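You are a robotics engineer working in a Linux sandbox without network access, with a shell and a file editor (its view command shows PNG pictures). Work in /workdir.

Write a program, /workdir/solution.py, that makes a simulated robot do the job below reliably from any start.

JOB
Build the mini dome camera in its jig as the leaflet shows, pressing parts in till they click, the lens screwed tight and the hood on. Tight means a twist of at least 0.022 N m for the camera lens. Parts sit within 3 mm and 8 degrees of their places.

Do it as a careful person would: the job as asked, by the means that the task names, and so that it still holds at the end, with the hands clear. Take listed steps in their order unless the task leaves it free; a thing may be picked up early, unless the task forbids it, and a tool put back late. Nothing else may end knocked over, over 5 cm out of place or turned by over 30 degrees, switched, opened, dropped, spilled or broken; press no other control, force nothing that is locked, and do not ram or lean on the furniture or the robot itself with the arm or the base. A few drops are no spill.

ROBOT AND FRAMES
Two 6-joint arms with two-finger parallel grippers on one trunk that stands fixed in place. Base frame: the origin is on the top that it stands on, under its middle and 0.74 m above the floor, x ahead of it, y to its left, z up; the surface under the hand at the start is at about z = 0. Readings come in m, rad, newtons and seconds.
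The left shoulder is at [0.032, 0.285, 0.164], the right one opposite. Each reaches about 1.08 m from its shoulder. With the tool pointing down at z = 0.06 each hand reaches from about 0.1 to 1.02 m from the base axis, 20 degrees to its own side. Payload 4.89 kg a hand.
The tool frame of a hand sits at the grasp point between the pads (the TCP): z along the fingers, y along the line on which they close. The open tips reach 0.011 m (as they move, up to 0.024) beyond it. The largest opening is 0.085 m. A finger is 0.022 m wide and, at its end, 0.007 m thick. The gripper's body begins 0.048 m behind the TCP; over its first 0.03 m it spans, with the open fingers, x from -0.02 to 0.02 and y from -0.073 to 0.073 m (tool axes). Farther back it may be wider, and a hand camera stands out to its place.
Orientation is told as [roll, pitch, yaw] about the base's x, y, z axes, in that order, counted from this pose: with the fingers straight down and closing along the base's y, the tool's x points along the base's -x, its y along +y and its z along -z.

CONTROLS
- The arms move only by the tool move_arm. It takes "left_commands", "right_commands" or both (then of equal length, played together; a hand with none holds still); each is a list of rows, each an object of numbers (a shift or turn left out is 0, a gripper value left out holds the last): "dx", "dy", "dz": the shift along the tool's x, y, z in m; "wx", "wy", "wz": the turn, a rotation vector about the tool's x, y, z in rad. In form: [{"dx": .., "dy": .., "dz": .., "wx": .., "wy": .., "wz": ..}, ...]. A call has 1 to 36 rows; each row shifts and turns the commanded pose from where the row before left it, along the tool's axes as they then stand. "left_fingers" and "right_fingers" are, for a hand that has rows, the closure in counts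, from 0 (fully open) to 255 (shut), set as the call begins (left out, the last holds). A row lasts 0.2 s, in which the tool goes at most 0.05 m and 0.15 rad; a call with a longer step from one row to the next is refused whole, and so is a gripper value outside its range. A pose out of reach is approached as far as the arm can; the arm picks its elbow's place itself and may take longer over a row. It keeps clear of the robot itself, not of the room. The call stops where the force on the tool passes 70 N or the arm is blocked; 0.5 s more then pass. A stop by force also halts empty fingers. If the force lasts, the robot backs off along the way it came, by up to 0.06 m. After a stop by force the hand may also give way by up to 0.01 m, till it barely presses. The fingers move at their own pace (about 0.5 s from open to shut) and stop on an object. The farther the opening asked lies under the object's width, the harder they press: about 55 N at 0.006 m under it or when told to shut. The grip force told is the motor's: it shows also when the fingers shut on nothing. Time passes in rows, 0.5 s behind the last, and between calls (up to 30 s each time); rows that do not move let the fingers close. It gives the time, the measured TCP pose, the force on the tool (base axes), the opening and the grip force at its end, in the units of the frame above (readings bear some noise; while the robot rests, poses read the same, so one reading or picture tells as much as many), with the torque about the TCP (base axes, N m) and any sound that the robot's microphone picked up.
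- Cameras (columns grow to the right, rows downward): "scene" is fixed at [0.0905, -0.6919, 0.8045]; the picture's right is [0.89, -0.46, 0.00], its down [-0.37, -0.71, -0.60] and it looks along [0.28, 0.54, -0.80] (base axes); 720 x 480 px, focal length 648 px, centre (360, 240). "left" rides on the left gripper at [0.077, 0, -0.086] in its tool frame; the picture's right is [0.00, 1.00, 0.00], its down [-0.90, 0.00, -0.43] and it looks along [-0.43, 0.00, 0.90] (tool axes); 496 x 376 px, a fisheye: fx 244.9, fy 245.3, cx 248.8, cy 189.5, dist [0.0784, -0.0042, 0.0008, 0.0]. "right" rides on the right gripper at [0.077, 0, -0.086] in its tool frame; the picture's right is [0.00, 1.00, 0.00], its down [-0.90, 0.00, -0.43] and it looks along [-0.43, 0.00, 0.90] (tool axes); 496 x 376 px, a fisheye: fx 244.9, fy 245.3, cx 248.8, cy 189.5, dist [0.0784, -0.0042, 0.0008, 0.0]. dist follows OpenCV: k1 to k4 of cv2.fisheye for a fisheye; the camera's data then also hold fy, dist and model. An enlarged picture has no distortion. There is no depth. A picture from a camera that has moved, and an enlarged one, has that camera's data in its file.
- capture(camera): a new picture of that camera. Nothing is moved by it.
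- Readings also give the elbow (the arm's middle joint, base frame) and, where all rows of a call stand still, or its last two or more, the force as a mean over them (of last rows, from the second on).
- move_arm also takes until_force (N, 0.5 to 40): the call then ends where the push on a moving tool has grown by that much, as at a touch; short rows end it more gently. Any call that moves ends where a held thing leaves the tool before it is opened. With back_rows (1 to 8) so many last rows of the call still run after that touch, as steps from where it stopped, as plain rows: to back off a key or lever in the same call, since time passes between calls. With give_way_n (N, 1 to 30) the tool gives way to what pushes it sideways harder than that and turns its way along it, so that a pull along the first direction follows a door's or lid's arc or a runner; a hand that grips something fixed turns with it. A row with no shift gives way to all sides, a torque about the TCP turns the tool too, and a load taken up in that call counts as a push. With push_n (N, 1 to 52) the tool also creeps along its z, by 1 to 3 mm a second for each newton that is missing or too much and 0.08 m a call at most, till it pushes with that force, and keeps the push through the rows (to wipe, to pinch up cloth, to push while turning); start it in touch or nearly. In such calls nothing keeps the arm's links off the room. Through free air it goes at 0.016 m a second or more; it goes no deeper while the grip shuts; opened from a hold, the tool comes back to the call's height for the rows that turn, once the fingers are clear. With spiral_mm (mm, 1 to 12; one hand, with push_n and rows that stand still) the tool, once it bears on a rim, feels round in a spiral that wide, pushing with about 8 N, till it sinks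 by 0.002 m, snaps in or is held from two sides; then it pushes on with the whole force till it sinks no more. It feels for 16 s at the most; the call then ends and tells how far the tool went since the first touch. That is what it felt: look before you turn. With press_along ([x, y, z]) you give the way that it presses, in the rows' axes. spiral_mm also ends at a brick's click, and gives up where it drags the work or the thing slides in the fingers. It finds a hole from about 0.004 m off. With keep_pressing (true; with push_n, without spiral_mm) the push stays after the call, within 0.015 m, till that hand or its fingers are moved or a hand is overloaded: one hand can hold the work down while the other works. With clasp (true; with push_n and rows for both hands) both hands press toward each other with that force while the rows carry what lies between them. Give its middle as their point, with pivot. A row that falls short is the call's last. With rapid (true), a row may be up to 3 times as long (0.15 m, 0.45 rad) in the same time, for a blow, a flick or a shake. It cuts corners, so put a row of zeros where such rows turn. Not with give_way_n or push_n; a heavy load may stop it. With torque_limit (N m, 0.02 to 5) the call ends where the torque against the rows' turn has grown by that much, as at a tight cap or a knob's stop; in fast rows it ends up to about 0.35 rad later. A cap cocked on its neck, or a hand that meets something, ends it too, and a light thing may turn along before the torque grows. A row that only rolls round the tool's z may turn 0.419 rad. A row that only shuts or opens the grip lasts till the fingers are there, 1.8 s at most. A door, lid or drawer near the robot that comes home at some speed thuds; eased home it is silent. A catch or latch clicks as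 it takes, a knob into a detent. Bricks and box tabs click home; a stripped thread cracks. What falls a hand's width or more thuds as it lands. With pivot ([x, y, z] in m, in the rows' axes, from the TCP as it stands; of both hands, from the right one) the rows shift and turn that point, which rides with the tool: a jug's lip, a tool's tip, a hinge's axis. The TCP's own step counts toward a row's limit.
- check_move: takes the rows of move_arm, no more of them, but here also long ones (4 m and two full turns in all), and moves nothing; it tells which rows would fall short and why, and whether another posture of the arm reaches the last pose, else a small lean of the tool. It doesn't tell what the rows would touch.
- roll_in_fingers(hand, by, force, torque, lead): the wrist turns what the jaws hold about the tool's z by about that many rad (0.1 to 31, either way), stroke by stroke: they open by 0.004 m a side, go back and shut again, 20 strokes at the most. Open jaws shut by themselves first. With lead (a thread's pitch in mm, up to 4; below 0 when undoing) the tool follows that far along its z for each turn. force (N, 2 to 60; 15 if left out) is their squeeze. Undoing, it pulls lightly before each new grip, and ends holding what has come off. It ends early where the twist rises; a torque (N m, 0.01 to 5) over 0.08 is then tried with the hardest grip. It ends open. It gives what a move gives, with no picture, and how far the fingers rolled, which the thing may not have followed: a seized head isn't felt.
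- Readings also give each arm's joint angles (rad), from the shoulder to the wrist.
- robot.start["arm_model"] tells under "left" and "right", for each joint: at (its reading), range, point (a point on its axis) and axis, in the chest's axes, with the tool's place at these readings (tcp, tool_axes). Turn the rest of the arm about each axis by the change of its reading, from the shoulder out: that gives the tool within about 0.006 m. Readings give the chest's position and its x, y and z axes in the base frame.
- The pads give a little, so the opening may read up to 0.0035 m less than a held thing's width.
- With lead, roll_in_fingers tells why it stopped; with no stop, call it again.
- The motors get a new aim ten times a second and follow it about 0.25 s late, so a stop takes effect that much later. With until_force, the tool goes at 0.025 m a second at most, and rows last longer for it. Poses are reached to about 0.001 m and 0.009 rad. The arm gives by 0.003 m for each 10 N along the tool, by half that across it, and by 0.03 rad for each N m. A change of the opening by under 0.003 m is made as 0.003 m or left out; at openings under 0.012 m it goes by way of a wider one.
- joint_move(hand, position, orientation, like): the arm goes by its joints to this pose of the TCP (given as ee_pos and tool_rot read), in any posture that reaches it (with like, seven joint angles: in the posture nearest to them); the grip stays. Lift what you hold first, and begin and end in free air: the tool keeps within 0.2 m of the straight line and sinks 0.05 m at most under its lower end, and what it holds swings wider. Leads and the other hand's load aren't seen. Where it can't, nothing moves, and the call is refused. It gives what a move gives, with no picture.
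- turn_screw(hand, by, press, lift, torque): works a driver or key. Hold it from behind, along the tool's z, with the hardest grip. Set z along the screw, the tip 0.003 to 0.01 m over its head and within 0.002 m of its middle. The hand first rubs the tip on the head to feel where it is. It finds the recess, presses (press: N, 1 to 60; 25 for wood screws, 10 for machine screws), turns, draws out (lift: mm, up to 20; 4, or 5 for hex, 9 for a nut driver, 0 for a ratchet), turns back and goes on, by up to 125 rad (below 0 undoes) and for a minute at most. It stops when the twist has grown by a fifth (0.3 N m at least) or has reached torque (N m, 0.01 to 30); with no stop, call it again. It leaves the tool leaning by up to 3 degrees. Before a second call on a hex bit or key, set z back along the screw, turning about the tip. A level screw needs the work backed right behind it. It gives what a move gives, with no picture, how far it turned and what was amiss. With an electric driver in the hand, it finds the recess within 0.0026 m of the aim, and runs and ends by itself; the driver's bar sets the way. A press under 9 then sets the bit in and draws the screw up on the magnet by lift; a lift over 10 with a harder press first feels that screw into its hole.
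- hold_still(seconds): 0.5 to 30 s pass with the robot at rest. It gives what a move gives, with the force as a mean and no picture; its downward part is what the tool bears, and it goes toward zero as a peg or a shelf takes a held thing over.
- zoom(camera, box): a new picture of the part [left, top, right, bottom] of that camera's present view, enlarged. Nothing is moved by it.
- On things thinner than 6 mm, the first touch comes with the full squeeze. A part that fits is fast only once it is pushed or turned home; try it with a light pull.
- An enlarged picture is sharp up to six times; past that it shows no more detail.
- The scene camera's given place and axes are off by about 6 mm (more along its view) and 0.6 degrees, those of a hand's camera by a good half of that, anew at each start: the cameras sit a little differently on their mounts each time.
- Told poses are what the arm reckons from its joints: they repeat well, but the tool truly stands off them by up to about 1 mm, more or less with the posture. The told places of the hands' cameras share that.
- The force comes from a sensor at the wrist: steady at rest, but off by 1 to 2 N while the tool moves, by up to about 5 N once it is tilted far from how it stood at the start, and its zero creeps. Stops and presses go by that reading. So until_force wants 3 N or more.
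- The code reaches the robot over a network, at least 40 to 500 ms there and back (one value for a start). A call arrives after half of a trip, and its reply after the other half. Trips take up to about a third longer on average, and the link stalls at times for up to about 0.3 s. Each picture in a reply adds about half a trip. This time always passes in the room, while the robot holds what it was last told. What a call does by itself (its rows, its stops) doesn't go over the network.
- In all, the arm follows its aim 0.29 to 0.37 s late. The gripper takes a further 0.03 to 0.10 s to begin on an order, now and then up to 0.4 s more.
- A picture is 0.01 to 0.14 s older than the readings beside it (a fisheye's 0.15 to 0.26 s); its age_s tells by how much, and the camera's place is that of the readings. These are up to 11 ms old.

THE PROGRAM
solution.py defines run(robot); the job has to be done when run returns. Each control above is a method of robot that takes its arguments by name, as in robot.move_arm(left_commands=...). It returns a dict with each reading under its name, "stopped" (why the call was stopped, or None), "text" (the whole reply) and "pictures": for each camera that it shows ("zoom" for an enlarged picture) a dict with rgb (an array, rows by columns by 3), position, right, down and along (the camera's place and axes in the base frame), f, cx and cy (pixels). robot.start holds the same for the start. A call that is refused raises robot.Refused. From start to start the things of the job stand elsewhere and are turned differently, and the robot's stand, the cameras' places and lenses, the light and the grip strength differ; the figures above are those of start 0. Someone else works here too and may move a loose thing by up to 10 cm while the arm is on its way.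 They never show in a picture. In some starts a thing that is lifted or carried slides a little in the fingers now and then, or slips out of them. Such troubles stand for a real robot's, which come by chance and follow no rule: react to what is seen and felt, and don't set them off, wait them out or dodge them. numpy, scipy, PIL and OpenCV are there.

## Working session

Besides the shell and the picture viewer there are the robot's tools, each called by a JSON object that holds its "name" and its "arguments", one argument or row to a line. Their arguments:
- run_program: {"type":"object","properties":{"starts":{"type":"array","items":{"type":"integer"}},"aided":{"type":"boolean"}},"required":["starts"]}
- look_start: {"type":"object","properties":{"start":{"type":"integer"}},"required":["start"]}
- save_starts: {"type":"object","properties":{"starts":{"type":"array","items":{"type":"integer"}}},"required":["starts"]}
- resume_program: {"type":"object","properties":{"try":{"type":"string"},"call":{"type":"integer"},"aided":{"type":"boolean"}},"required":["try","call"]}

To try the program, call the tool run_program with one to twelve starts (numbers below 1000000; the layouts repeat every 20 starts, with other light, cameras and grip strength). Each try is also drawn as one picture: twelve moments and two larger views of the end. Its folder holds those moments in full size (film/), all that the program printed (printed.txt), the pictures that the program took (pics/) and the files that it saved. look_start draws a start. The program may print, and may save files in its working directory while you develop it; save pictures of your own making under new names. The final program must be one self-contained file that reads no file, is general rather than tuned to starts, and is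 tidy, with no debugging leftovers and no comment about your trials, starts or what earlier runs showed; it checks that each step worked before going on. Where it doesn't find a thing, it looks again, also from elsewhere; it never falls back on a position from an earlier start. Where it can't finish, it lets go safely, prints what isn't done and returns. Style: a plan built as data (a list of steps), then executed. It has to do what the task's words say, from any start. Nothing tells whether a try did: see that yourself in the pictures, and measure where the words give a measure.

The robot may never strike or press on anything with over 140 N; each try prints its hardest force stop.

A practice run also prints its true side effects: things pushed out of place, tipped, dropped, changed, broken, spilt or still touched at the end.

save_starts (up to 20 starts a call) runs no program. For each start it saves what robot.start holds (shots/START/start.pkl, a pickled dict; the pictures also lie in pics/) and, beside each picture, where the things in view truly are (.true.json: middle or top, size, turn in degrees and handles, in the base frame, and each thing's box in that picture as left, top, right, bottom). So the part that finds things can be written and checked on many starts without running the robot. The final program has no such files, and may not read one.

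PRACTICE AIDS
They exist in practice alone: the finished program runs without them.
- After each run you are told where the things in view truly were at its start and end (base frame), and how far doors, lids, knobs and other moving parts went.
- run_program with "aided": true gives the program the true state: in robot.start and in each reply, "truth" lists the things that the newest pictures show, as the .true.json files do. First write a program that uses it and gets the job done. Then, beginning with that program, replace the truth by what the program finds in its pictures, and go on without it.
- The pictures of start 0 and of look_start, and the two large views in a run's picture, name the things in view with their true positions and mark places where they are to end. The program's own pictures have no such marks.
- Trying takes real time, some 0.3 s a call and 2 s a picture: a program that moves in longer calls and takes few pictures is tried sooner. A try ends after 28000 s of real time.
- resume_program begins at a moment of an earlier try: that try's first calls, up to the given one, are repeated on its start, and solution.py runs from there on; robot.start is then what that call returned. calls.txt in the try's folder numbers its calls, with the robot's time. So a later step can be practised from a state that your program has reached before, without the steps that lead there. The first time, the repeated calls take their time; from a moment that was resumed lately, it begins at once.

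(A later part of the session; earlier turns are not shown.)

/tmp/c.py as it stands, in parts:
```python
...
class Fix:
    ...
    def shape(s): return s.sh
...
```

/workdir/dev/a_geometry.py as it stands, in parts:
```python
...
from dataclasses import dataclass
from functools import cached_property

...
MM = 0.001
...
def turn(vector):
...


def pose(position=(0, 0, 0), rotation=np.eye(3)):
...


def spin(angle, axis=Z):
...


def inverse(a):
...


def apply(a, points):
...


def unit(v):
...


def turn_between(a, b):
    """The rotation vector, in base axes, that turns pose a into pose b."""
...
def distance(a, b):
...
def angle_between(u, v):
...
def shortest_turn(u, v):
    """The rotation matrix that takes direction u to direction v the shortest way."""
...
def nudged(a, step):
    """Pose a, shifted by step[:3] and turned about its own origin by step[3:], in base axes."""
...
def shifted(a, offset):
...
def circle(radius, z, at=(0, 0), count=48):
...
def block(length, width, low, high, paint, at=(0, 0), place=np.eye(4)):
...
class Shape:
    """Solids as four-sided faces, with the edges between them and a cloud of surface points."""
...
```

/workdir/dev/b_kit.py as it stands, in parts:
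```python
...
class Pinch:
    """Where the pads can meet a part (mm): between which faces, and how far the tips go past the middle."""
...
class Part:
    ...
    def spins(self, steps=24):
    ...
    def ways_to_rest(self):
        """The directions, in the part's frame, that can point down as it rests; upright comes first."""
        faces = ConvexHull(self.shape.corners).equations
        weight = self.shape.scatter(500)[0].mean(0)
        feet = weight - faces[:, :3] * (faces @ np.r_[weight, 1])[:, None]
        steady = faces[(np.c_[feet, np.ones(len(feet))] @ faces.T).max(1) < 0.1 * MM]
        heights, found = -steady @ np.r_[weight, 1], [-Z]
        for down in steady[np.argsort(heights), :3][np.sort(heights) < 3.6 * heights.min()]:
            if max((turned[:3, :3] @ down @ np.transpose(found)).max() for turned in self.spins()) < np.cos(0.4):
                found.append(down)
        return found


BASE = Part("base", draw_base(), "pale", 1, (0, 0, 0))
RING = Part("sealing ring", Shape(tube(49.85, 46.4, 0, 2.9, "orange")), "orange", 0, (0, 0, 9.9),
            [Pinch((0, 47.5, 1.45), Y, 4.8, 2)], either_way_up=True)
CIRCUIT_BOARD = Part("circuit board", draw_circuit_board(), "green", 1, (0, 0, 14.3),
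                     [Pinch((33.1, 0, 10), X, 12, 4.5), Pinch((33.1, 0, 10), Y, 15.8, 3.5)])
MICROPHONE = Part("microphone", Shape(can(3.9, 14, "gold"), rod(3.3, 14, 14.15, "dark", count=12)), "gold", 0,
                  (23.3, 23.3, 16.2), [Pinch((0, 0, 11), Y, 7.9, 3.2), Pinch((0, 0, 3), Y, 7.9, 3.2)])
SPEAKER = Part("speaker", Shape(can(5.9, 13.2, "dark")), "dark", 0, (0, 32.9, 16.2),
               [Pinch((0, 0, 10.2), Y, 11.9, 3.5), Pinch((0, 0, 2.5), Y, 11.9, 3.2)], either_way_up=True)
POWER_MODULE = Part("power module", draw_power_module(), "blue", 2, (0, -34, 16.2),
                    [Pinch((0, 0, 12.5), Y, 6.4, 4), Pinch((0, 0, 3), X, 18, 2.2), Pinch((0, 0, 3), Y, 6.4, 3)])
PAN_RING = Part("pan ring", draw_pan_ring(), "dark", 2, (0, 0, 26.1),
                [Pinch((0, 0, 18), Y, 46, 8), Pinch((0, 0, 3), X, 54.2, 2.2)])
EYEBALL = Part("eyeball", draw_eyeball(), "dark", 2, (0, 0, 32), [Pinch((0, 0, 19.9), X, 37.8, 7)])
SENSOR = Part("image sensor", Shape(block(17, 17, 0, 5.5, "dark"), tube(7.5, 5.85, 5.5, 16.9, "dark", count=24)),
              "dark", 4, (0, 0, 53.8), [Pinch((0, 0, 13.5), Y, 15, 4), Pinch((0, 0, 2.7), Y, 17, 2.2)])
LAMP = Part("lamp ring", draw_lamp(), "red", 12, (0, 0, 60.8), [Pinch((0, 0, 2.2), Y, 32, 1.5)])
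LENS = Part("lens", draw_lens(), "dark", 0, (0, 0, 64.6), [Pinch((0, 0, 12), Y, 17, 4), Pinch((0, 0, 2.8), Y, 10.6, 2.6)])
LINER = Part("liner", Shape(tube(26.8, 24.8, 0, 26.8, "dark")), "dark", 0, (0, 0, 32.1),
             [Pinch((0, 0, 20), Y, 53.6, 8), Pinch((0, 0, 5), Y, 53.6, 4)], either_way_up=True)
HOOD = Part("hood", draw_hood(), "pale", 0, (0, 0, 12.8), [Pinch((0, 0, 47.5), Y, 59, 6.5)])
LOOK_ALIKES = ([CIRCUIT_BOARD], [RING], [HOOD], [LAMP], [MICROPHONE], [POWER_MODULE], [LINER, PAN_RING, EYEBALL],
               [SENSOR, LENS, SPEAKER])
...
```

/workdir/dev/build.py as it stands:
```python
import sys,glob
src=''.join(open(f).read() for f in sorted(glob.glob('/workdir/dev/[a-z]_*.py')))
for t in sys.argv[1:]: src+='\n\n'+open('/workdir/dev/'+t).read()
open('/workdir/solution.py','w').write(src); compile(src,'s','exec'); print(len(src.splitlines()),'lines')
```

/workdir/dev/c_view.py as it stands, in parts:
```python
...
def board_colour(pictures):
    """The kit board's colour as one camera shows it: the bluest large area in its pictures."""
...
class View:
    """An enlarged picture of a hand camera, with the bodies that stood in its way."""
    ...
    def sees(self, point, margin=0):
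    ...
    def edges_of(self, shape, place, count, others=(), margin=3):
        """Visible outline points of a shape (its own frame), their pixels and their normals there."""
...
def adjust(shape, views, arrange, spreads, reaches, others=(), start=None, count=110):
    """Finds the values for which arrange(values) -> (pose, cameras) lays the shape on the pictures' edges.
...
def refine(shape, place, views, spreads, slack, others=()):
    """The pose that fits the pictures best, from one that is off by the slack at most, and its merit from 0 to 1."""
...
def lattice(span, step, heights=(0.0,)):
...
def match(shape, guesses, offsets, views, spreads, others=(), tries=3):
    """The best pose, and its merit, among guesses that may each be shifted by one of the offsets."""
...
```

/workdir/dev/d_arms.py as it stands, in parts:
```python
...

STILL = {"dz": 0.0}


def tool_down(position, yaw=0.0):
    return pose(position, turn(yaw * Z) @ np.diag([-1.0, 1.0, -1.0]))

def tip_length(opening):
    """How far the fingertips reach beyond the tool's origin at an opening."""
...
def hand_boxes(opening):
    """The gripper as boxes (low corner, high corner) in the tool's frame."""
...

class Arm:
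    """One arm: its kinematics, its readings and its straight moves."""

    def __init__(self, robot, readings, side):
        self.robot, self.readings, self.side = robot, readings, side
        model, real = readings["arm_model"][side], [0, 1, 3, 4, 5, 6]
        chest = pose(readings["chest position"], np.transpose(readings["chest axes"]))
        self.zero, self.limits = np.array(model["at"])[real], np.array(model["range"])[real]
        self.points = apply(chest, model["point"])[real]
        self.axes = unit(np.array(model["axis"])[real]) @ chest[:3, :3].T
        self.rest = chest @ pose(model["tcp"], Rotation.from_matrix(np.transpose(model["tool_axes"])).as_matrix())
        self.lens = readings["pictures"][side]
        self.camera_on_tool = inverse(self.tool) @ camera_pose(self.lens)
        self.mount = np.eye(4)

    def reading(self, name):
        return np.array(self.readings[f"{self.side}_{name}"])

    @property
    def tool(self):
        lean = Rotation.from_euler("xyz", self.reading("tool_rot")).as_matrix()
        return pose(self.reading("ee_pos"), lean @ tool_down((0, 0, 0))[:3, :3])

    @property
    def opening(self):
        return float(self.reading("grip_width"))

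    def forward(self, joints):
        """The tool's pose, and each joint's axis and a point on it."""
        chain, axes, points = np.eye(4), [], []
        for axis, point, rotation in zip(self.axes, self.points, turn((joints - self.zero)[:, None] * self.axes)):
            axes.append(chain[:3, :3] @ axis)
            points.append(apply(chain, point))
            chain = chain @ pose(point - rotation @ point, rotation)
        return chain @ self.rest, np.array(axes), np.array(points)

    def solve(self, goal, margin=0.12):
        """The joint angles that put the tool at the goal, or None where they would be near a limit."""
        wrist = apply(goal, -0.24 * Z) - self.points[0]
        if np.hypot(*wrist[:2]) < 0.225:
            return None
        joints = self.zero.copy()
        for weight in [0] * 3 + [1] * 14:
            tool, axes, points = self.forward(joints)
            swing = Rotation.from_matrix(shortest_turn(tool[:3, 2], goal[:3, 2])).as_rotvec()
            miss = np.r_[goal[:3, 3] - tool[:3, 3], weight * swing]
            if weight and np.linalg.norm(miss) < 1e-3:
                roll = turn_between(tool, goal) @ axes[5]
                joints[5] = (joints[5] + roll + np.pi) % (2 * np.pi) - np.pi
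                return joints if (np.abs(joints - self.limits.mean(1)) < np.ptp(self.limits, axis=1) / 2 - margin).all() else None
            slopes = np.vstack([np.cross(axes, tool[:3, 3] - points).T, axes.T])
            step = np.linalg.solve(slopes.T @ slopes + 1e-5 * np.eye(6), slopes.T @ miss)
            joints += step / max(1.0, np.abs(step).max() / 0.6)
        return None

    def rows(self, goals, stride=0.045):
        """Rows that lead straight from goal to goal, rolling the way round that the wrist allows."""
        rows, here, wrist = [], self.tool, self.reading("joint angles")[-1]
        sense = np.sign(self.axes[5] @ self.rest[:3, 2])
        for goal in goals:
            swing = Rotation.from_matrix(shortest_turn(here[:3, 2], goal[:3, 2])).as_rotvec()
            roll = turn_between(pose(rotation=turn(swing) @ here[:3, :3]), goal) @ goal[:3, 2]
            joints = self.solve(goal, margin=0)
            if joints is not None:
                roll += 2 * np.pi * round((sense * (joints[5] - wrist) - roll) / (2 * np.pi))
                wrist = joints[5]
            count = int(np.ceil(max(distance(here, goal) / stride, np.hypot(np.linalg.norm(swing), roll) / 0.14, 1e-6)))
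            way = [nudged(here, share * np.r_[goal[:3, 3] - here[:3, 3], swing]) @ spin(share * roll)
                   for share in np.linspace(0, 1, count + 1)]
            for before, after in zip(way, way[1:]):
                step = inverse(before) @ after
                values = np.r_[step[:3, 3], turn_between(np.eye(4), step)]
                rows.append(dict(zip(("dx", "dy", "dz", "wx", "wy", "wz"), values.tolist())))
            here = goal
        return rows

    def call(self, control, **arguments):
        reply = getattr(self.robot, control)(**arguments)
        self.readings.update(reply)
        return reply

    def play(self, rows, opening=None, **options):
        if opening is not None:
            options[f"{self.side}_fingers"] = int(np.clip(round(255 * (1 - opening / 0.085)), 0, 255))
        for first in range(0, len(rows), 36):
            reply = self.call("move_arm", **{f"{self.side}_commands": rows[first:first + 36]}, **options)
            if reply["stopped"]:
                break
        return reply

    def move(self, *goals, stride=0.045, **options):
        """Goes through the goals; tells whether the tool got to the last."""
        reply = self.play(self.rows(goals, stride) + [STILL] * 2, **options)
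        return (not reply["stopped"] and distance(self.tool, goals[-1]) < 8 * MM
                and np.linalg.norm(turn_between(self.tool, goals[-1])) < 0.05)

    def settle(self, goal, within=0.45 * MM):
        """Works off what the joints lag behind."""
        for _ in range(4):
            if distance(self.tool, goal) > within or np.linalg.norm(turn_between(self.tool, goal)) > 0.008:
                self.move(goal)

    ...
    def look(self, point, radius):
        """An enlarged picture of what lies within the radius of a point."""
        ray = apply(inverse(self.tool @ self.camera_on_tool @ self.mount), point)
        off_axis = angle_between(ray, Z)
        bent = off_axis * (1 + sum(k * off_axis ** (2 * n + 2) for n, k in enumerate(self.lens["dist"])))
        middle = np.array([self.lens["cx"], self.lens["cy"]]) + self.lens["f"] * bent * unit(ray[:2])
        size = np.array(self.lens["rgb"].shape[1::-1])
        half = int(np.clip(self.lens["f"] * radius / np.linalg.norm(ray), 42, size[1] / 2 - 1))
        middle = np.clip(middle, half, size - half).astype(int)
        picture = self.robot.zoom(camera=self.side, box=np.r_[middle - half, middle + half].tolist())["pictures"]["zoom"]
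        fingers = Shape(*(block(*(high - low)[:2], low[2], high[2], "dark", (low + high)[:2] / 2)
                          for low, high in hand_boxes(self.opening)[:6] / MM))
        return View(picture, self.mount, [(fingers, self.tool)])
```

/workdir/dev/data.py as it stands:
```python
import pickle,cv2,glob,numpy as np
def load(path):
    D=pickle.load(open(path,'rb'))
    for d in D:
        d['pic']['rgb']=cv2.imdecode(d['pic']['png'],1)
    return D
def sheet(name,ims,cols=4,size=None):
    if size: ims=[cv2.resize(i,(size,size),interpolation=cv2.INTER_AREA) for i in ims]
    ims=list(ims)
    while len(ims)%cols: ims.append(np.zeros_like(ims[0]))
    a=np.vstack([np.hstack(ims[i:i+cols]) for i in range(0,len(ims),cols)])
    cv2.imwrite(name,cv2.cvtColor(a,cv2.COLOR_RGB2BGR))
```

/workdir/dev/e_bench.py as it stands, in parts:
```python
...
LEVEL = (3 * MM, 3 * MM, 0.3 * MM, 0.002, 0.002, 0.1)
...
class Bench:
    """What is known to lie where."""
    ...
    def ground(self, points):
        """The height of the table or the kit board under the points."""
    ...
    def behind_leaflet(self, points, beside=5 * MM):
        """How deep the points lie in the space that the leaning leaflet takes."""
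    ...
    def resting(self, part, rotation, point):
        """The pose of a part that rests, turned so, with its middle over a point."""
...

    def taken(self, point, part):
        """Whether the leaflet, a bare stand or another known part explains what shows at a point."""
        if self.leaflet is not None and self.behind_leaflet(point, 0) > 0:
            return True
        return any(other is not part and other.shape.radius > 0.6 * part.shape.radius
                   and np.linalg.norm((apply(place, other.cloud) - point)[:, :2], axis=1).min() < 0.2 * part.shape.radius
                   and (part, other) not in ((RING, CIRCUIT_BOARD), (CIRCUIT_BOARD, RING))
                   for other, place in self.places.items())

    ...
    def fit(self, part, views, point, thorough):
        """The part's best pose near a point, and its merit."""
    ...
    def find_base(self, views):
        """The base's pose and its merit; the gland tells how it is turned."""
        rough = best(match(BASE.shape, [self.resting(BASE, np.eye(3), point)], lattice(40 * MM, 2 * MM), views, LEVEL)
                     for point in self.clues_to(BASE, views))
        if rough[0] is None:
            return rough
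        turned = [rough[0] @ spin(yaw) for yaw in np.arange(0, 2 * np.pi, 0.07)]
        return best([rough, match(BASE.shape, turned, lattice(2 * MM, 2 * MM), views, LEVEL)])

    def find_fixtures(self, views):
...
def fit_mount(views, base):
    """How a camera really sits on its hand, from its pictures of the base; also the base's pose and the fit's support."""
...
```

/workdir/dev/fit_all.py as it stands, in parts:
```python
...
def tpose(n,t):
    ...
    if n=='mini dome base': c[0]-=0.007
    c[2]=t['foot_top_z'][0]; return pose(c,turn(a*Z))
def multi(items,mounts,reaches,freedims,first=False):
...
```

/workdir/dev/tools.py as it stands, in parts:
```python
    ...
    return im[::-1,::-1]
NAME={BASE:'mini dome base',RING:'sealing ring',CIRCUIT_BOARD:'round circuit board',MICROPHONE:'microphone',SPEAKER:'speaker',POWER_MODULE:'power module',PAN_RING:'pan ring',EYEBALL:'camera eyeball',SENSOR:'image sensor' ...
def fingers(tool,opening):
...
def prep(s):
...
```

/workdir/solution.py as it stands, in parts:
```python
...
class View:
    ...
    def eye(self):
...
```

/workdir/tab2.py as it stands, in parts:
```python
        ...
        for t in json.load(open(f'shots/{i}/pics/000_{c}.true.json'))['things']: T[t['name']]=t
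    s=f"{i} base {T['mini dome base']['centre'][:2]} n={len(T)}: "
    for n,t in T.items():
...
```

```bash
cd /workdir/dev; python3 - <<'E'
s=open('b_kit.py').read()
s=s.replace('''            if max((turned[:3, :3] @ down @ np.transpose(found)).max() for turned in self.spins()) < np.cos(0.4):
                found.append(down)''','''            if max((turned[:3, :3] @ down @ np.transpose(found)).max() for turned in self.spins()) < np.cos(0.4):
                found.append(down if self.symmetry else np.array([np.hypot(*down[:2]), 0, down[2]]))''')
s=s.replace('Pinch((0, 0, 3), X, 18, 2.2), Pinch((0, 0, 3), Y, 6.4, 3)','Pinch((0, 0, 2), X, 18, 2.2), Pinch((0, 0, 3), Y, 6.4, 3)')
s=s.replace('[Pinch((0, 0, 19.9), X, 37.8, 7)]','[Pinch((0, 0, 19.9), X, 37.8, 7), Pinch((0, 0, 19.9), Y, 46.6, 5)]')
open('b_kit.py','w').write(s)

s=open('e_bench.py').read()
s=s.replace('for yaw in np.arange(0, 2 * np.pi, 0.07)]','for yaw in np.arange(-0.56, 0.57, 0.07)]')
s=s.replace('''    def taken(self, point, part):''','''    def level_off(self, part, place):
        """The exact resting pose where the part is close to one, else its pose as it is."""
        turns = np.array([(place @ turned)[:3, :3] for turned in part.spins(360)])
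        downs = np.einsum("tij,aj->tai", turns, part.attitudes)
        number, attitude = np.unravel_index(downs[..., 2].argmin(), downs.shape[:2])
        down, middle = downs[number, attitude], apply(place, part.shape.middle)
        rested = self.resting(part, shortest_turn(down, -Z) @ turns[number], middle)
        near = angle_between(down, -Z) < 0.1 and np.linalg.norm(apply(rested, part.shape.middle) - middle) < 2.2 * MM
        return rested if near else place @ pose(rotation=place[:3, :3].T @ turns[number])

    def lying_on(self, part):
        """The loose parts that reach over a part, so that it can't be lifted."""
        below = apply(self.places[part], part.cloud)
        plan = cKDTree(below[:, :2])
        for other, place in self.places.items():
            if other is not part and other not in self.fitted:
                above = apply(place, other.cloud)
                apart, nearest = plan.query(above[:, :2], distance_upper_bound=1.5 * MM)
                over = np.isfinite(apart)
                if over.sum() > 10 and np.mean(above[over, 2] - below[nearest[over], 2]) > 0:
                    yield other

    def taken(self, point, part):''')
open('e_bench.py','w').write(s)

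s=open('a_geometry.py').read()
s=s.replace('from functools import cached_property','from functools import cache, cached_property')
open('a_geometry.py','w').write(s)

s=open('d_arms.py').read()
s=s.replace('''STILL = {"dz": 0.0}
''','''STILL = {"dz": 0.0}
WRIST = -0.24 * Z     # in the tool's frame
ELBOW_ROOM = 0.26     # how far a wrist has to keep from the axis of either shoulder
WIDE_OPEN = 85 * MM
''')
s=s.replace('''        self.mount = np.eye(4)

''','''        self.shoulders = self.points[0] * np.array([[1, 1, 0], [1, -1, 0]])
        self.mount, self.board_colour = np.eye(4), None

''')
s=s.replace('''        wrist = apply(goal, -0.24 * Z) - self.points[0]
        if np.hypot(*wrist[:2]) < 0.225:
            return None
        joints''','''        joints''')
s=s.replace('''    def solve(self, goal, margin=0.12):''','''    def outward(self, tool):
        """The shift that brings the wrist far enough from the shoulders."""
        spans = apply(tool, WRIST) * [1, 1, 0] - self.shoulders
        return (unit(spans) * np.maximum(0, ELBOW_ROOM - np.linalg.norm(spans, axis=1))[:, None]).sum(0)

    def solve(self, goal, margin=0.12):''')
old=s[s.index('    def rows(self, goals'):s.index('    def call(self')]
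new='''    def way(self, goals, stride=0.035):
        """Poses that lead straight from goal to goal, rolling the way round that the wrist allows."""
        way, wrist = [self.tool], self.reading("joint angles")[-1]
        sense = np.sign(self.axes[5] @ self.rest[:3, 2])
        for goal in goals:
            here = way[-1]
            swing = Rotation.from_matrix(shortest_turn(here[:3, 2], goal[:3, 2])).as_rotvec()
            roll = turn_between(pose(rotation=turn(swing) @ here[:3, :3]), goal) @ goal[:3, 2]
            joints = self.solve(goal, margin=0)
            if joints is not None:
                roll += 2 * np.pi * round((sense * (joints[5] - wrist) - roll) / (2 * np.pi))
                wrist = joints[5]
            count = int(np.ceil(max(distance(here, goal) / stride, np.hypot(np.linalg.norm(swing), roll) / 0.14)))
            way += [nudged(here, share * np.r_[goal[:3, 3] - here[:3, 3], swing]) @ spin(share * roll)
                    for share in np.linspace(0, 1, count + 1)[1:]]
        return way

'''
s=s.replace(old,new)
old=s[s.index('    def move(self'):s.index('    def settle(')]
new='''    def follow(self, way, **options):
        """Goes along the poses; tells whether the tool got to the last."""
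        steps = [inverse(before) @ after for before, after in zip(way, way[1:])]
        rows = [dict(zip(("dx", "dy", "dz", "wx", "wy", "wz"), np.r_[step[:3, 3], turn_between(np.eye(4), step)].tolist()))
                for step in steps]
        reply = self.play(rows + [STILL] * 2, **options)
        return (not reply["stopped"] and distance(self.tool, way[-1]) < 8 * MM
                and np.linalg.norm(turn_between(self.tool, way[-1])) < 0.05)

    def move(self, *goals, stride=0.035, **options):
        return self.follow(self.way(goals, stride), **options)

'''
s=s.replace(old,new)
s=s.replace('round(255 * (1 - opening / 0.085))','round(255 * (1 - opening / WIDE_OPEN))')
s=s.replace('''        fingers = Shape(*(block(*(high - low)[:2], low[2], high[2], "dark", (low + high)[:2] / 2)
                          for low, high in hand_boxes(self.opening)[:6] / MM))
        return View(picture, self.mount, [(fingers, self.tool)])''','''        return View(picture, self.mount, [self.fingers], self.board_colour)''')
s=s.replace('''    def forward(self, joints):''','''    @property
    def fingers(self):
        boxes = hand_boxes(self.opening)[:6] / MM
        return Shape(*(block(*(high - low)[:2], low[2], high[2], "dark", (low + high)[:2] / 2) for low, high in boxes)), self.tool

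    def forward(self, joints):''')
s=s.replace('''class Arm:''','''@cache
def hand_points(opening):
    """Points on the gripper's boxes, closest together on the fingertips."""
    clouds = []
    for number, (low, high) in enumerate(hand_boxes(opening)):
        spacing = 2.5 * MM if number in (0, 3) else 8 * MM if number < 6 else 25 * MM
        lines = [np.linspace(start, end, int((end - start) / spacing) + 2) for start, end in zip(low, high)]
        grid = np.stack(np.meshgrid(*lines), -1).reshape(-1, 3)
        clouds.append(grid[(np.isclose(grid, low) | np.isclose(grid, high)).sum(1) > 1])
    return np.vstack(clouds)


class Arm:''')
open('d_arms.py','w').write(s)
E
cat > f_grips.py <<'E'


# ---------------------------------------------------------------- choosing grips

ROOM = 5 * MM         # clearance beyond this brings nothing
MOST_TILT = 0.8       # of the tool, from straight down


@dataclass(frozen=True, eq=False)
class Grip:
    """The tool's pose in a part's frame, the width between the pads, and how second-rate the hold is."""
    tool: np.ndarray
    width: float
    cost: float

    @property
    def openings(self):
        """Holding, and let go."""
        return self.width, min(WIDE_OPEN, max(self.width + 8 * MM, 14 * MM))


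@dataclass(frozen=True, eq=False)
class Stance:
    """An arm with a grip on a part that has a pose."""
    arm: Arm
    grip: Grip
    place: np.ndarray

    @property
    def tool(self):
        return self.place @ self.grip.tool


def gaps(points, boxes):
    """How far each point is from each box; below zero inside."""
    beyond = np.abs(points[:, None] - boxes.mean(1)) - np.ptp(boxes, axis=1) / 2
    return np.linalg.norm(np.maximum(beyond, 0), axis=2) + np.minimum(beyond.max(2), 0)


def hand_gap(tool, opening, points):
    """The least distance between a gripper and some points, as far as it matters."""
    local, least = apply(inverse(tool), points), ROOM
    for box in hand_boxes(opening):
        near = ((local > box[0] - ROOM) & (local < box[1] + ROOM)).all(1)
        least = gaps(local[near], box[None]).min(initial=least)
    return least


def squeeze_cost(gap):
    return np.inf if gap < 0.7 * MM else 1.5 * (1 - min(gap, ROOM) / ROOM) ** 2


def tilt_cost(tool):
    tilt = np.arccos(np.clip(-tool[2, 2], -1, 1))
    return np.inf if tilt > MOST_TILT else 4 * tilt ** 2


def cheapest(options, finish):
    """Of (cost, option) pairs, the one that costs least with what finish(option) -> (cost, result) adds."""
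    winner = np.inf, None
    for cost, option in sorted(options, key=lambda entry: entry[0]):
        if cost + 0.05 >= winner[0]:
            break
        extra, result = finish(option)
        if cost + extra < winner[0]:
            winner = cost + extra, result
    return winner


@cache
def grips_on(part):
    """Every grip that touches the part with the pads alone."""
    grips = []
    for rank, pinch in enumerate(part.pinches):
        width = pinch.width * MM
        for degrees in (*range(0, 360, 15), 7, -7, 83, -83, 97, -97):
            along = turn(np.radians(degrees) * pinch.closing) @ -Z
            for closing, aside, shallow in product((pinch.closing, -pinch.closing), (0, -8, 8), (0, 1.2)):
                axes = np.transpose([np.cross(closing, along), closing, along])
                offset = [aside * MM, 0, (pinch.depth - shallow) * MM - tip_length(width)]
                tool = pose(np.array(pinch.middle) * MM + axes @ offset, axes)
                if hand_gap(tool, width + 1.5 * MM, part.cloud) > 0:
                    grips.append(Grip(tool, width, 0.5 * rank + 0.05 * abs(aside) + 0.7 * shallow))
    return grips


class Planner:
    """Works out which arm takes a part, and how, so that the hands clear everything else."""

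    def __init__(self, bench, arms):
        self.bench, self.arms = bench, arms

    def obstacles(self, part, around):
        """Points on the stands and on all parts but one, near a place."""
        points = np.vstack([self.bench.stands, *(apply(place, other.cloud) for other, place in self.bench.places.items()
                                                 if other is not part)])
        spans = points - around[:3, 3]
        return points[np.linalg.norm(spans[:, :2], axis=1) < 0.11 + 1.5 * np.maximum(0, spans[:, 2])]

    def crowding(self, tool, openings, obstacles):
        """The cost of how near the hand comes to things; infinite where it would touch one."""
        gap = ROOM
        for opening in openings:
            points = apply(tool, hand_points(opening))
            if (points[:, 2] - self.bench.ground(points)).min() < 0.5 * MM:
                return np.inf
            gap = min(gap, -self.bench.behind_leaflet(points).max() - 4 * MM, hand_gap(tool, opening, obstacles))
        return squeeze_cost(gap)

    def strain(self, arm, tool):
        """The cost of a pose for an arm; infinite out of its reach."""
        joints = None if arm.outward(tool).any() else arm.solve(tool)
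        if joints is None:
            return np.inf
        across = max(0.0, -np.sign(arm.points[0, 1]) * tool[1, 3])
        return 0.03 * joints[5] ** 2 + 6 * across ** 2

    def stance(self, arm, grip, part, place, obstacles):
        """The cost and the best of the stances that the part's symmetry allows with a grip."""
        def finish(option):
            cost = self.strain(arm, option.tool)
            return cost + (self.crowding(option.tool, grip.openings, obstacles) if cost < np.inf else 0), option

        options = [Stance(arm, grip, place @ turned) for turned in part.spins()]
        return cheapest([(tilt_cost(option.tool) + 0.03 * (1 + option.tool[0, 0]), option) for option in options], finish)

    def least_tilt(self, grip, part, place):
        return min(tilt_cost(place @ turned @ grip.tool) for turned in part.spins())

    def stances(self, arm, part, place, count):
        """Some of the best (cost, stance) pairs for an arm at a part."""
        obstacles, found = self.obstacles(part, place), []
        bounds = sorted(((grip.cost + self.least_tilt(grip, part, place), grip) for grip in grips_on(part)),
                        key=lambda entry: entry[0])
        for bound, grip in bounds:
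            if bound == np.inf or len(found) == count:
                break
            cost, stance = self.stance(arm, grip, part, place, obstacles)
            if stance:
                found.append((grip.cost + cost, stance))
        return sorted(found, key=lambda entry: entry[0])

    def direct(self, part, start, end, arms):
        """The stances in which one arm takes a part at the start and sets it at the end, or None."""
        around = self.obstacles(part, start), self.obstacles(part, end)

        def finish(option):
            arm, grip, tilts = option
            cost, take = self.stance(arm, grip, part, start, around[0])
            more, put = self.stance(arm, grip, part, end, around[1]) if take else (np.inf, None)
            return cost + more - tilts, [take, put]

        tilts = [(grip, self.least_tilt(grip, part, start) + self.least_tilt(grip, part, end)) for grip in grips_on(part)]
        return cheapest([(grip.cost + tilt, (arm, grip, tilt)) for grip, tilt in tilts for arm in arms], finish)[1]

    def meeting(self, part, giver, taker):
        """The cost, and the stances in which one arm passes a part to the other; each is given as (arm, grip)."""
        (giving_arm, give), (taking_arm, take) = giver, taker
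        obstacles = self.obstacles(part, pose([0.38, 0, 0]))

        def finish(turned):
            other = turned @ take.tool
            gap = min(min(hand_gap(give.tool, mine, apply(other, hand_points(theirs))),
                          hand_gap(other, theirs, apply(give.tool, hand_points(mine))))
                      for mine, theirs in zip(give.openings, take.openings[::-1]))
            if squeeze_cost(gap) == np.inf:
                return np.inf, None
            down = unit(give.tool[:3, 2] + other[:3, 2])
            across = np.sign(giving_arm.points[0, 1]) * unit(other[:3, 2] - give.tool[:3, 2])
            upright = np.array([np.cross(across, -down), across, -down])

            def locate(place):
                pair = [Stance(giving_arm, give, place), Stance(taking_arm, take, place @ turned)]
                return sum(self.strain(each.arm, each.tool) + self.crowding(each.tool, each.grip.openings, obstacles)
                           for each in pair), pair

            places = [(0.4 * abs(yaw) + 3 * z, pose([0.38, 0, z], turn(yaw * Z) @ upright))
                      for yaw in (0, -0.5, 0.5) for z in (0.14, 0.22)]
            cost, pair = cheapest(places, locate)
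            return cost + squeeze_cost(gap), pair

        options = []
        for turned in part.spins(8):
            other = turned @ take.tool
            spread = angle_between(give.tool[:3, 2], other[:3, 2])
            if 1.2 < spread < 2.6:
                options.append((0.5 * abs(give.tool[:3, 1] @ other[:3, 1]) + (spread - np.pi / 2) ** 2, turned))
        return cheapest(options, finish)

    def handed_over(self, part, start, end):
        """The stances in which one arm takes a part and gives it, and the other receives it and sets it, or None."""
        def finish(option):
            take, put = option
            cost, pair = self.meeting(part, (take.arm, take.grip), (put.arm, put.grip))
            return cost, pair and [take, *pair, put]

        options = []
        for giver, taker in (self.arms, self.arms[::-1]):
            puts = self.stances(taker, part, end, 12)
            options += [(cost + more, (take, put)) for cost, take in self.stances(giver, part, start, 30) for more, put in puts]
        return cheapest(options, finish)[1]

    def route(self, part, end):
        start = self.bench.places[part]
        return self.direct(part, start, end, self.arms) or self.handed_over(part, start, end)
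E
sed -i 's/^from functools import cache, cached_property/from functools import cache, cached_property\nfrom itertools import product/' a_geometry.py
cat > test_plan.py <<'E'
from tools import *
import os
ORDER=[RING,CIRCUIT_BOARD,MICROPHONE,SPEAKER,POWER_MODULE,PAN_RING,EYEBALL,SENSOR,LAMP,LENS,LINER,HOOD]
def bench_of(s):
    f=f'/tmp/bench{s}.pkl'
    if not os.path.exists(f):
        D=prep(s); S=[d['v'] for d in D if d['tag']=='survey']; b=Bench(); base,m=b.find_base(S)
        b.places[BASE]=refine(BASE.shape,base,[d['v'] for d in D if d['tag']=='calib'],LEVEL,4*MM)[0]; b.find_fixtures(S)
        for p in ORDER:
            ds=[d for d in D if d['tag']==NAME[p]]
            t=(ds[-1] if ds else D[-1])['truth'][NAME[p]]
            b.places[p]=b.fit(p,[d['v'] for d in ds] if len(ds)>1 else S,np.array(t['centre']),True)[0]
        pickle.dump(({p.name:v for p,v in b.places.items()},b.board,b.leaflet,b.stands),open(f,'wb'))
    pl,bo,le,st=pickle.load(open(f,'rb')); b=Bench(); b.board,b.leaflet,b.stands=bo,le,st
    b.places={p:pl[p.name] for p in [BASE]+ORDER}
    for p in ORDER: b.places[p]=b.level_off(p,b.places[p])
    return b
def say(st):
    t=st.tool; g=st.grip
    return f"{st.arm.side[0]} w{g.width*1000:.0f} c{g.cost:.1f} t{np.degrees(angle_between(t[:3,2],-Z)):.0f}"
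if __name__=='__main__':
  for s in map(int,sys.argv[1:]):
    b=bench_of(s); rd=pickle.load(open(f'../shots/{s%20}/start.pkl','rb')); arms=[Arm(None,rd,h) for h in('left','right')]
    P=Planner(b,arms); out=f'{s}: '
    for p in ORDER:
        t0=time.time(); end=b.places[BASE]@p.seat@pose([0,0,0.009*(p is RING)]); on=[o.name for o in b.lying_on(p)]
        r=P.route(p,end)
        out+=f"{p.name.split()[-1]}{on or ''} {time.time()-t0:.0f}s [{' > '.join(map(say,r)) if r else 'NONE'}] "
        b.places[p]=b.places[BASE]@p.seat; b.fitted.append(p)
    print(out,flush=True)
E
export OMP_NUM_THREADS=1 OPENBLAS_NUM_THREADS=1
python3 -c "
import pickle;print(pickle.load(open('../shots/0/start.pkl','rb'))['arm_model']['left']['range'])"
(timeout 500 python3 test_plan.py 100 103 > /tmp/a.txt 2>&1 &) ; timeout 500 python3 test_plan.py 112 116 > /tmp/b.txt 2>&1; sleep 5; cat /tmp/a.txt /tmp/b.txt
```

```text
[[-2.96706, 2.96706], [-1.65806, 1.95477], [0.0, 0.0], [0.03491, 2.86234], [-1.15192, 4.76475], [-2.96706, 2.96706], [-3.05433, 3.05433]]
100: ring 15s [r w5 c0.8 t0 > r w5 c0.8 t0] board 2s [r w16 c0.5 t7 > r w16 c0.5 t7] microphone 27s [l w8 c0.9 t0 > l w8 c0.9 t45 > r w8 c0.0 t45 > r w8 c0.0 t0] speaker 5s [l w12 c0.0 t0 > l w12 c0.0 t0] module 9s [l w18 c0.9 t0 > l w18 c0.9 t45 > r w6 c0.0 t45 > r w6 c0.0 t0] ring 1s [r w46 c0.0 t0 > r w46 c0.0 t0] eyeball 1s [r w38 c0.0 t0 > r w38 c0.0 t0] sensor 1s [r w15 c0.0 t0 > r w15 c0.0 t0] ring 20s [r w32 c0.8 t0 > r w32 c0.8 t0] lens 9s [r w17 c0.0 t0 > r w17 c0.0 t0] liner 2s [r w54 c0.0 t30 > r w54 c0.0 t30] hood 7s [r w59 c0.0 t0 > r w59 c0.0 t0] 
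103: ring['circuit board'] 21s [l w5 c0.8 t22 > l w5 c0.8 t0] board 1s [r w12 c0.0 t5 > r w12 c0.0 t0] microphone 17s [NONE] speaker 17s [l w12 c0.0 t0 > l w12 c0.0 t0] module 7s [l w18 c0.9 t0 > l w18 c0.9 t45 > r w6 c0.0 t45 > r w6 c0.0 t0] ring 1s [r w46 c0.0 t0 > r w46 c0.0 t0] eyeball 0s [r w38 c0.0 t0 > r w38 c0.0 t0] sensor 1s [r w15 c0.0 t0 > r w15 c0.0 t0] ring 21s [r w32 c0.8 t0 > r w32 c0.8 t0] lens 10s [r w17 c0.0 t0 > r w17 c0.0 t0] liner 1s [r w54 c0.0 t7 > r w54 c0.0 t7] hood 5s [r w59 c0.0 t0 > r w59 c0.0 t0] 
112: ring 13s [r w5 c0.8 t0 > r w5 c0.8 t0] board 2s [r w16 c0.5 t7 > r w16 c0.5 t7] microphone 28s [r w8 c0.9 t0 > r w8 c0.9 t45 > l w8 c0.0 t45 > l w8 c0.0 t0] speaker 18s [r w12 c0.0 t0 > r w12 c0.0 t0] module 1s [NONE] ring 1s [r w46 c0.4 t45 > r w46 c0.4 t45] eyeball 4s [NONE] sensor 1s [r w15 c0.0 t0 > r w15 c0.0 t0] ring 20s [r w32 c0.8 t0 > r w32 c0.8 t0] lens 9s [r w17 c0.0 t0 > r w17 c0.0 t0] liner 2s [r w54 c0.0 t0 > r w54 c0.0 t0] hood 8s [r w59 c0.0 t0 > r w59 c0.0 t0] 
116: ring['circuit board'] 23s [l w5 c0.8 t22 > l w5 c0.8 t0] board 1s [l w12 c0.0 t6 > l w12 c0.0 t0] microphone 22s [NONE] speaker 5s [l w12 c0.0 t0 > l w12 c0.0 t0] module 5s [l w18 c0.9 t25 > l w18 c0.9 t49 > r w6 c0.0 t49 > r w6 c0.0 t0] ring 2s [r w46 c0.0 t11 > r w46 c0.0 t7] eyeball 13s [l w47 c1.7 t45 > l w47 c1.7 t42 > r w38 c0.0 t42 > r w38 c0.0 t0] sensor 2s [l w15 c0.0 t0 > l w15 c0.0 t0] ring 22s [r w32 c0.8 t0 > r w32 c0.8 t0] lens 8s [r w17 c0.0 t0 > r w17 c0.0 t0] liner 1s [r w54 c0.0 t0 > r w54 c0.0 t0] hood 5s [l w59 c0.0 t0 > l w59 c0.0 t0] 
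```

```bash
cd /workdir/dev; python3 - <<'E'
s=open('d_arms.py').read()
s=s.replace('''        self.mount, self.board_colour = np.eye(4), None
''','''        self.mount, self.board_colour = np.eye(4), None
        self.part, self.hold = None, None   # what the hand holds, and its pose in the tool's frame
''')
open('d_arms.py','w').write(s)
s=open('f_grips.py').read()
s=s.replace('''    grips = []
    for rank, pinch in enumerate(part.pinches):
        width = pinch.width * MM
''','''    grips = []
    for rank, pinch in enumerate(part.pinches):
        width = pinch.width * MM
        cloud = part.cloud[::1 + len(part.cloud) // 3000]
''').replace('hand_gap(tool, width + 1.5 * MM, part.cloud)','hand_gap(tool, width + 1.5 * MM, cloud)')
open('f_grips.py','w').write(s)
E
cat > g_job.py <<'E'


# ---------------------------------------------------------------- handling parts

CLEAR = 0.11          # hands and what they hold travel above this height
STAND_OFF = 0.085     # a hand looks from this far back before it takes a part


class Setback(Exception):
    """A step went wrong and has to be begun again."""


def backed(tool, by):
    return tool @ pose(-by * Z)


class Hands:
    """Looks, reaches, takes and passes on."""

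    def __init__(self, robot):
        readings = dict(robot.start)
        self.arms = [Arm(robot, readings, side) for side in ("left", "right")]
        self.bench = Bench()
        self.planner = Planner(self.bench, self.arms)

    def other(self, arm):
        return self.arms[arm is self.arms[0]]

    def travel(self, arm, goal, opening=None):
        """Goes up, across and down, over the parts and clear of the leaflet and the shoulders."""
        points = hand_points(round(arm.opening, 2))
        if arm.part:
            points = np.vstack([points, apply(arm.hold, arm.part.shape.corners)])
        for height in np.arange(CLEAR, 0.35, 0.04):
            ends = [shifted(end, max(0.0, height - apply(end, points)[:, 2].min()) * Z) for end in (arm.tool, goal)]
            way = arm.way([*ends, goal])
            way[1:-1] = [shifted(tool, arm.outward(tool)) for tool in way[1:-1]]
            if self.bench.leaflet is None or all(self.bench.behind_leaflet(apply(tool, points)).max() < -4 * MM for tool in way):
                break
        if not arm.follow(way, opening=opening):
            raise Setback(f"the {arm.side} arm didn't get through")

    def park(self, arm):
        spot = tool_down([0.6, 0.35 * np.sign(arm.points[0, 1]), 0.5])
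        if distance(arm.tool, spot) > 0.02:
            self.travel(arm, spot)

    def lead(self, arm):
        """Gives one arm the bench to itself."""
        self.park(self.other(arm))

    def overview(self, arm, rows, x=0.42):
        self.lead(arm)
        views = []
        for y in rows:
            self.travel(arm, tool_down([x, y, 0.36]), WIDE_OPEN)
            views += [arm.look([x + ahead, y, 0], 0.135) for ahead in (-0.17, 0.03)]
        return views

    def set_up(self):
        """Finds the base and the parts, and learns how each hand's camera sits."""
        views = {}
        for arm, rows in zip(self.arms, ((0.36, 0.15), (-0.48, -0.27, -0.06))):
            views[arm] = self.overview(arm, rows)
            arm.board_colour = board_colour([view.rgb for view in views[arm]])
            for view in views[arm]:
                view.board_colour = arm.board_colour
        everything = sum(views.values(), [])
        base, merit = self.bench.find_base(everything)
        for arm in self.arms[::-1]:
            base = self.calibrate(arm, base)
            for view in views[arm]:
                view.camera = view.told @ arm.mount
        self.bench.places[BASE] = base
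        self.bench.find_fixtures(everything)
        for thorough in (False, True):
            for parts in LOOK_ALIKES:
                self.bench.spot([part for part in parts if part not in self.bench.places], everything, thorough)

    def calibrate(self, arm, base):
        self.lead(arm)
        middle, views = base[:3, 3], []
        level = min(np.arange(-1.5, 1.5, 0.1), key=lambda yaw: abs(arm.solve(tool_down(middle + 0.2 * Z, yaw), 0)[5]))
        for height, yaw, radius in ((0.29, 0, 0.1), (0.117, -2, 0.075), (0.117, 0, 0.075), (0.117, 2, 0.075)):
            self.travel(arm, tool_down(middle + height * Z, level + yaw))
            views.append(arm.look(middle, radius))
        arm.mount, base, support = fit_mount(views, base)
        return base

    def viewpoints(self, arm, point, count=2):
        """Tool poses from which the arm's camera sees a point from different sides."""
        options = []
        for lean, way, yaw in product((0, 0.25, 0.5), circle(1, 0, count=8), np.arange(-2.5, 3, 0.5)):
            tool = backed(pose(point, turn(lean * way) @ tool_down(point, yaw)[:3, :3]), 0.115)
            points = apply(tool, hand_points(WIDE_OPEN))
            if (lean or way[0] == 1) and points[:, 2].min() > 0.095 and self.bench.behind_leaflet(points).max() < -0.015:
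                options.append((tool, unit(apply(tool, arm.camera_on_tool[:3, 3]) - point)))
        chosen = []
        for _ in range(count):
            costs = [(abs(angle_between(sight, Z) - 0.5) + 0.1 * tool[0, 0] + 0.2 * angle_between(tool[:3, 2], -Z)
                      + sum(2 * max(0.0, 0.8 - angle_between(sight, before)) for _, before in chosen), (tool, sight))
                     for tool, sight in options]
            best_view = cheapest(costs, lambda option: (self.planner.strain(arm, option[0]), option))[1]
            chosen += [best_view] if best_view else []
        return [tool for tool, _ in chosen]

    def close_views(self, arm, point, radius, count=2):
        self.lead(arm)
        views = []
        for tool in self.viewpoints(arm, point, count):
            self.travel(arm, tool, WIDE_OPEN)
            views.append(arm.look(point, radius))
        return views

    def examine(self, part):
        """Finds a loose part's exact pose."""
        point = apply(self.bench.places[part], part.shape.middle)
        arm = self.arms[int(point[1] < self.bench.places[BASE][1, 3] + 0.02)]
        views = self.close_views(arm, point, part.shape.radius + 0.025)
        place, merit = self.bench.fit(part, views, point, True)
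        if merit < FOUND:
            del self.bench.places[part]
            raise Setback(f"the {part.name} isn't where it was")
        self.bench.places[part] = self.bench.level_off(part, place)

    def close_on(self, stance, part):
        """From just behind a stance, moves in and shuts the fingers on the part."""
        arm, tool = stance.arm, stance.tool
        near = backed(tool, 12 * MM)
        arm.move(near, stride=0.005, until_force=8)
        arm.settle(near)
        arm.move(tool, stride=0.003, until_force=6)
        if distance(arm.tool, tool) > 2.5 * MM:
            raise Setback(f"the fingers met something on their way to the {part.name}")
        arm.play([STILL] * 3, max(0.0, stance.grip.width - 7 * MM))
        if not -4.5 * MM < arm.opening - stance.grip.width < 2 * MM:
            raise Setback(f"the fingers didn't shut on the {part.name} as they should")
        hold = inverse(arm.tool) @ stance.place
        arm.part, arm.hold = part, shifted(hold, (inverse(stance.grip.tool) - hold)[1, 3] * Y)

    def take(self, stance, part):
        arm = stance.arm
        self.lead(arm)
        self.travel(arm, backed(stance.tool, STAND_OFF), stance.grip.openings[1])
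        self.close_on(stance, part)
        del self.bench.places[part]
        arm.move(shifted(arm.tool, 0.04 * Z), stride=0.008)

    def check_hold(self, arm):
        """Looks how the part sits in the fingers; gives the picture."""
        part, tool = arm.part, arm.tool
        view = arm.look(apply(tool @ arm.hold, part.shape.middle), part.shape.radius + 0.02)
        camera, cameras = view.camera, [view.camera]

        def arrange(values):
            return tool @ nudged(arm.hold @ pose(part.shape.middle), values) @ pose(-part.shape.middle), cameras

        values, support = adjust(part.shape, [view], arrange, (1.5 * MM, 0.4 * MM, 0.7 * MM, 0.02, 0.06, 0.02),
                                 (14, 10, 7, 5, 3, 2))
        print("hold", part.name, (values * [1000, 1000, 1000, 57, 57, 57]).round(1), round(support, 2))
        arm.hold = inverse(tool) @ arrange(values)[0]
        return view

    def let_go(self, arm, opening):
        place, part = arm.tool @ arm.hold, arm.part
        arm.play([STILL] * 2, opening)
        arm.part = None
        arm.move(backed(arm.tool, 0.05), stride=0.008)
        return place

    def hand_over(self, give, receive):
        giver, taker, part = give.arm, receive.arm, give.arm.part
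        self.travel(giver, give.place @ inverse(giver.hold))
        self.travel(taker, backed(receive.tool, 0.06), receive.grip.openings[1])
        self.check_hold(giver)
        place = giver.tool @ giver.hold
        view = taker.look(apply(place, part.shape.middle), part.shape.radius + 0.02)
        view.bodies.append(giver.fingers)
        seen, merit = refine(part.shape, place, [view], (MM, MM, MM, 0.02, 0.02, 0.02), 2.5 * MM)
        print("taker sees", ((seen - place)[:3, 3] * 1000).round(1), round(merit, 2))
        self.close_on(Stance(taker, receive.grip, seen @ inverse(give.place) @ receive.place), part)
        self.let_go(giver, give.grip.openings[1])
        self.park(giver)

    def fetch(self, part, end):
        """Gets the part into the hand that can set it at the end; gives the stance in which to do so."""
        self.examine(part)
        route = self.planner.route(part, end)
        if not route:
            raise Setback(f"no grip on the {part.name} is free")
        self.take(route[0], part)
        if len(route) > 2:
            self.hand_over(*route[1:3])
        return route[-1]
E
cat > tail_dev.py <<'E'
import pickle,json,os,time
ALL=[BASE,RING,CIRCUIT_BOARD,MICROPHONE,SPEAKER,POWER_MODULE,PAN_RING,EYEBALL,SENSOR,LAMP,LENS,LINER,HOOD]
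NAME={BASE:'mini dome base',RING:'sealing ring',CIRCUIT_BOARD:'round circuit board',MICROPHONE:'microphone',SPEAKER:'speaker',POWER_MODULE:'power module',PAN_RING:'pan ring',EYEBALL:'camera eyeball',SENSOR:'image sensor',LAMP:'infrared lamp ring',LENS:'camera lens',LINER:'dome liner',HOOD:'mini dome hood'}
BY={p.name:p for p in ALL}
LOG=open('log.txt','w',buffering=1); _print=print
def print(*a): _print(*a,file=LOG)
class Spy:
    n=0; truth={}
    def __init__(s,robot): s.r=robot; s.start=robot.start; s.Refused=robot.Refused
    def __getattr__(s,name):
        def f(**k):
            Spy.n+=1; r=getattr(s.r,name)(**k)
            for t in r.get('truth',[]): Spy.truth[t['name']]=t
            if name!='zoom':
                side='left' if 'left_commands' in k or k.get('hand')=='left' else 'right'
                o={a:(np.round(b,3).tolist() if not isinstance(b,str) else b) for a,b in k.items() if 'commands' not in a}
                full=any(a in k for a in('push_n','torque_limit','lead')) or r['stopped'] or 'ound' in r['text'] or 'lick' in r['text']
                print(f"  #{Spy.n} {r['clock']:.0f}s {name[:4]} {side[0]} {len(k.get(side+'_commands',[]))} {o} p{np.round(np.array(r[side+'_ee_pos'])*1000,1).tolist()} F{np.round(r[side+'_contact_force'],1).tolist()} w{r[side+'_grip_width']*1000:.1f} g{r[side+'_gripper_force']:.0f}",('|| '+r['text']) if full else '')
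            return r
        return f
def overlay(view,bodies,gamma=0.7):
    im=(255*(view.rgb/255.)**gamma).astype(np.uint8)
    for k,(s,p) in enumerate(bodies):
        try: pts,pix,nr=view.edges_of(s,p,120,[b for j,b in enumerate(bodies) if j!=k])
        except Exception: continue
        for q in pix: cv2.circle(im,tuple(int(round((a-0.5)*16)) for a in q),12,[(0,255,0),(255,0,255),(255,255,0),(0,255,255)][k%4],-1,cv2.LINE_AA,4)
    return im[::-1,::-1]
PENDING=[]; _look=Arm.look; os.makedirs('ov',exist_ok=True); H=[]
def flush():
    h=H[0]
    while PENDING:
        n,v,tools=PENDING.pop(0)
        bodies=[(a.part.shape,t@a.hold) for a,t in zip(h.arms,tools) if a.part][:1]+[(p.shape,pl) for p,pl in h.bench.places.items() if v.sees(pl[:3,3],-100)]
        cv2.imwrite(f'ov/{n:04d}.jpg',overlay(v,bodies)[...,::-1],[1,92])
def look(self,*a):
    v=_look(self,*a); PENDING.append((Spy.n,v,[x.tool for x in H[0].arms])); print(f'  #{Spy.n} look {self.side}'); return v
Arm.look=look
def wrap(cls,name):
    f=getattr(cls,name)
    def g(self,*a,**k):
        print(name,*[x.name for x in a if isinstance(x,Part)])
        try: return f(self,*a,**k)
        finally: flush()
    setattr(cls,name,g)
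for n_ in('set_up','examine','check_hold'): wrap(Hands,n_)
def save(h,tag):
    b=h.bench
    pickle.dump(dict(n=Spy.n,places={p.name:v for p,v in b.places.items()},fitted=[p.name for p in b.fitted],fix=(b.board,b.leaflet,b.stands),start=h.start0,readings={k:v for k,v in h.arms[0].readings.items() if k!='pictures'},
      arms=[(a.mount,a.board_colour,a.part and a.part.name,a.hold) for a in h.arms]),open(f'ck_{tag}.pkl','wb')); print('CHECKPOINT',tag,Spy.n); _print('ck',tag,Spy.n)
def begin(robot,cls):
    spy=Spy(robot)
    if robot.start['clock']>0:
        ck=pickle.load(open(open('/workdir/dev/resume.txt').read().strip(),'rb')); spy.start=ck['start']; h=cls(spy); b=h.bench; Spy.n=ck['n']
        h.arms[0].readings.update(ck['readings']); h.arms[0].readings.update({k:v for k,v in robot.start.items() if k!='pictures'})
        b.places={BY[k]:v for k,v in ck['places'].items()}; b.fitted=[BY[k] for k in ck['fitted']]; b.board,b.leaflet,b.stands=ck['fix']
        for a,(m,c,p,ho) in zip(h.arms,ck['arms']): a.mount,a.board_colour,a.part,a.hold=m,c,p and BY[p],ho
    else: h=cls(spy)
    h.start0=dict(spy.start); H.append(h); return h
def truth(h,*parts):
    for p in parts:
        t=Spy.truth.get(NAME[p])
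        if t: print('   truth',p.name,((np.array(t['centre'])-h.bench.places[BASE][:3,3])*1000).round(1),'z',(np.array(t['foot_top_z'])*1000-8).round(1),'yaw',t.get('yaw'),'tilt',t.get('tilt'))
E
cat > exp.py <<'E'
def hover(h,part,lift):
    seat=h.bench.places[BASE]@part.seat
    st=h.fetch(part,seat@pose([0,0,0.009*(part is RING)])); arm=st.arm
    seat=st.place@pose([0,0,-0.009*(part is RING)])
    h.travel(arm,shifted(seat,lift*MM*Z)@inverse(arm.hold)); h.check_hold(arm)
    g=shifted(seat,lift*MM*Z)@inverse(arm.hold); arm.settle(g)
    return st,seat
def where(h,arm,seat):
    d=inverse(seat)@arm.tool@arm.hold; print('   held off',(d[:3,3]*1000).round(1),np.degrees(turn_between(np.eye(4),d)).round(1))
def inspect(h,arm,part,seat,count=2):
    h.bench.places[part]=seat
    vs=h.close_views(arm,apply(seat,part.shape.middle),max(0.04,part.shape.radius+0.012),count)
    pl,m=match(part.shape,[seat],lattice(3*MM,0.5*MM,np.arange(-4,10)*MM),vs,RESTING,h.bench.bodies([part]))
    d=inverse(seat)@pl; print('   seen off',part.name,(d[:3,3]*1000).round(1),np.degrees(turn_between(np.eye(4),d)).round(1),round(m,2)); truth(h,part)
    h.bench.places[part]=pl; flush(); h.bench.places[part]=seat
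def run(robot):
    h=begin(robot,Hands)
    if Spy.n==0: h.set_up(); save(h,'setup')
    print([p.name for p in ALL if p not in h.bench.places])
    st,seat=hover(h,RING,16); arm=st.arm; save(h,'ringheld')
    g=shifted(seat,8.5*MM*Z)@inverse(arm.hold); arm.move(g,stride=0.002,until_force=4); where(h,arm,seat); h.check_hold(arm)
    h.let_go(arm,st.grip.openings[1]); inspect(h,arm,RING,seat); save(h,'ringdown')
E
python3 build.py tail_dev.py exp.py
```

```text
1429 lines
```

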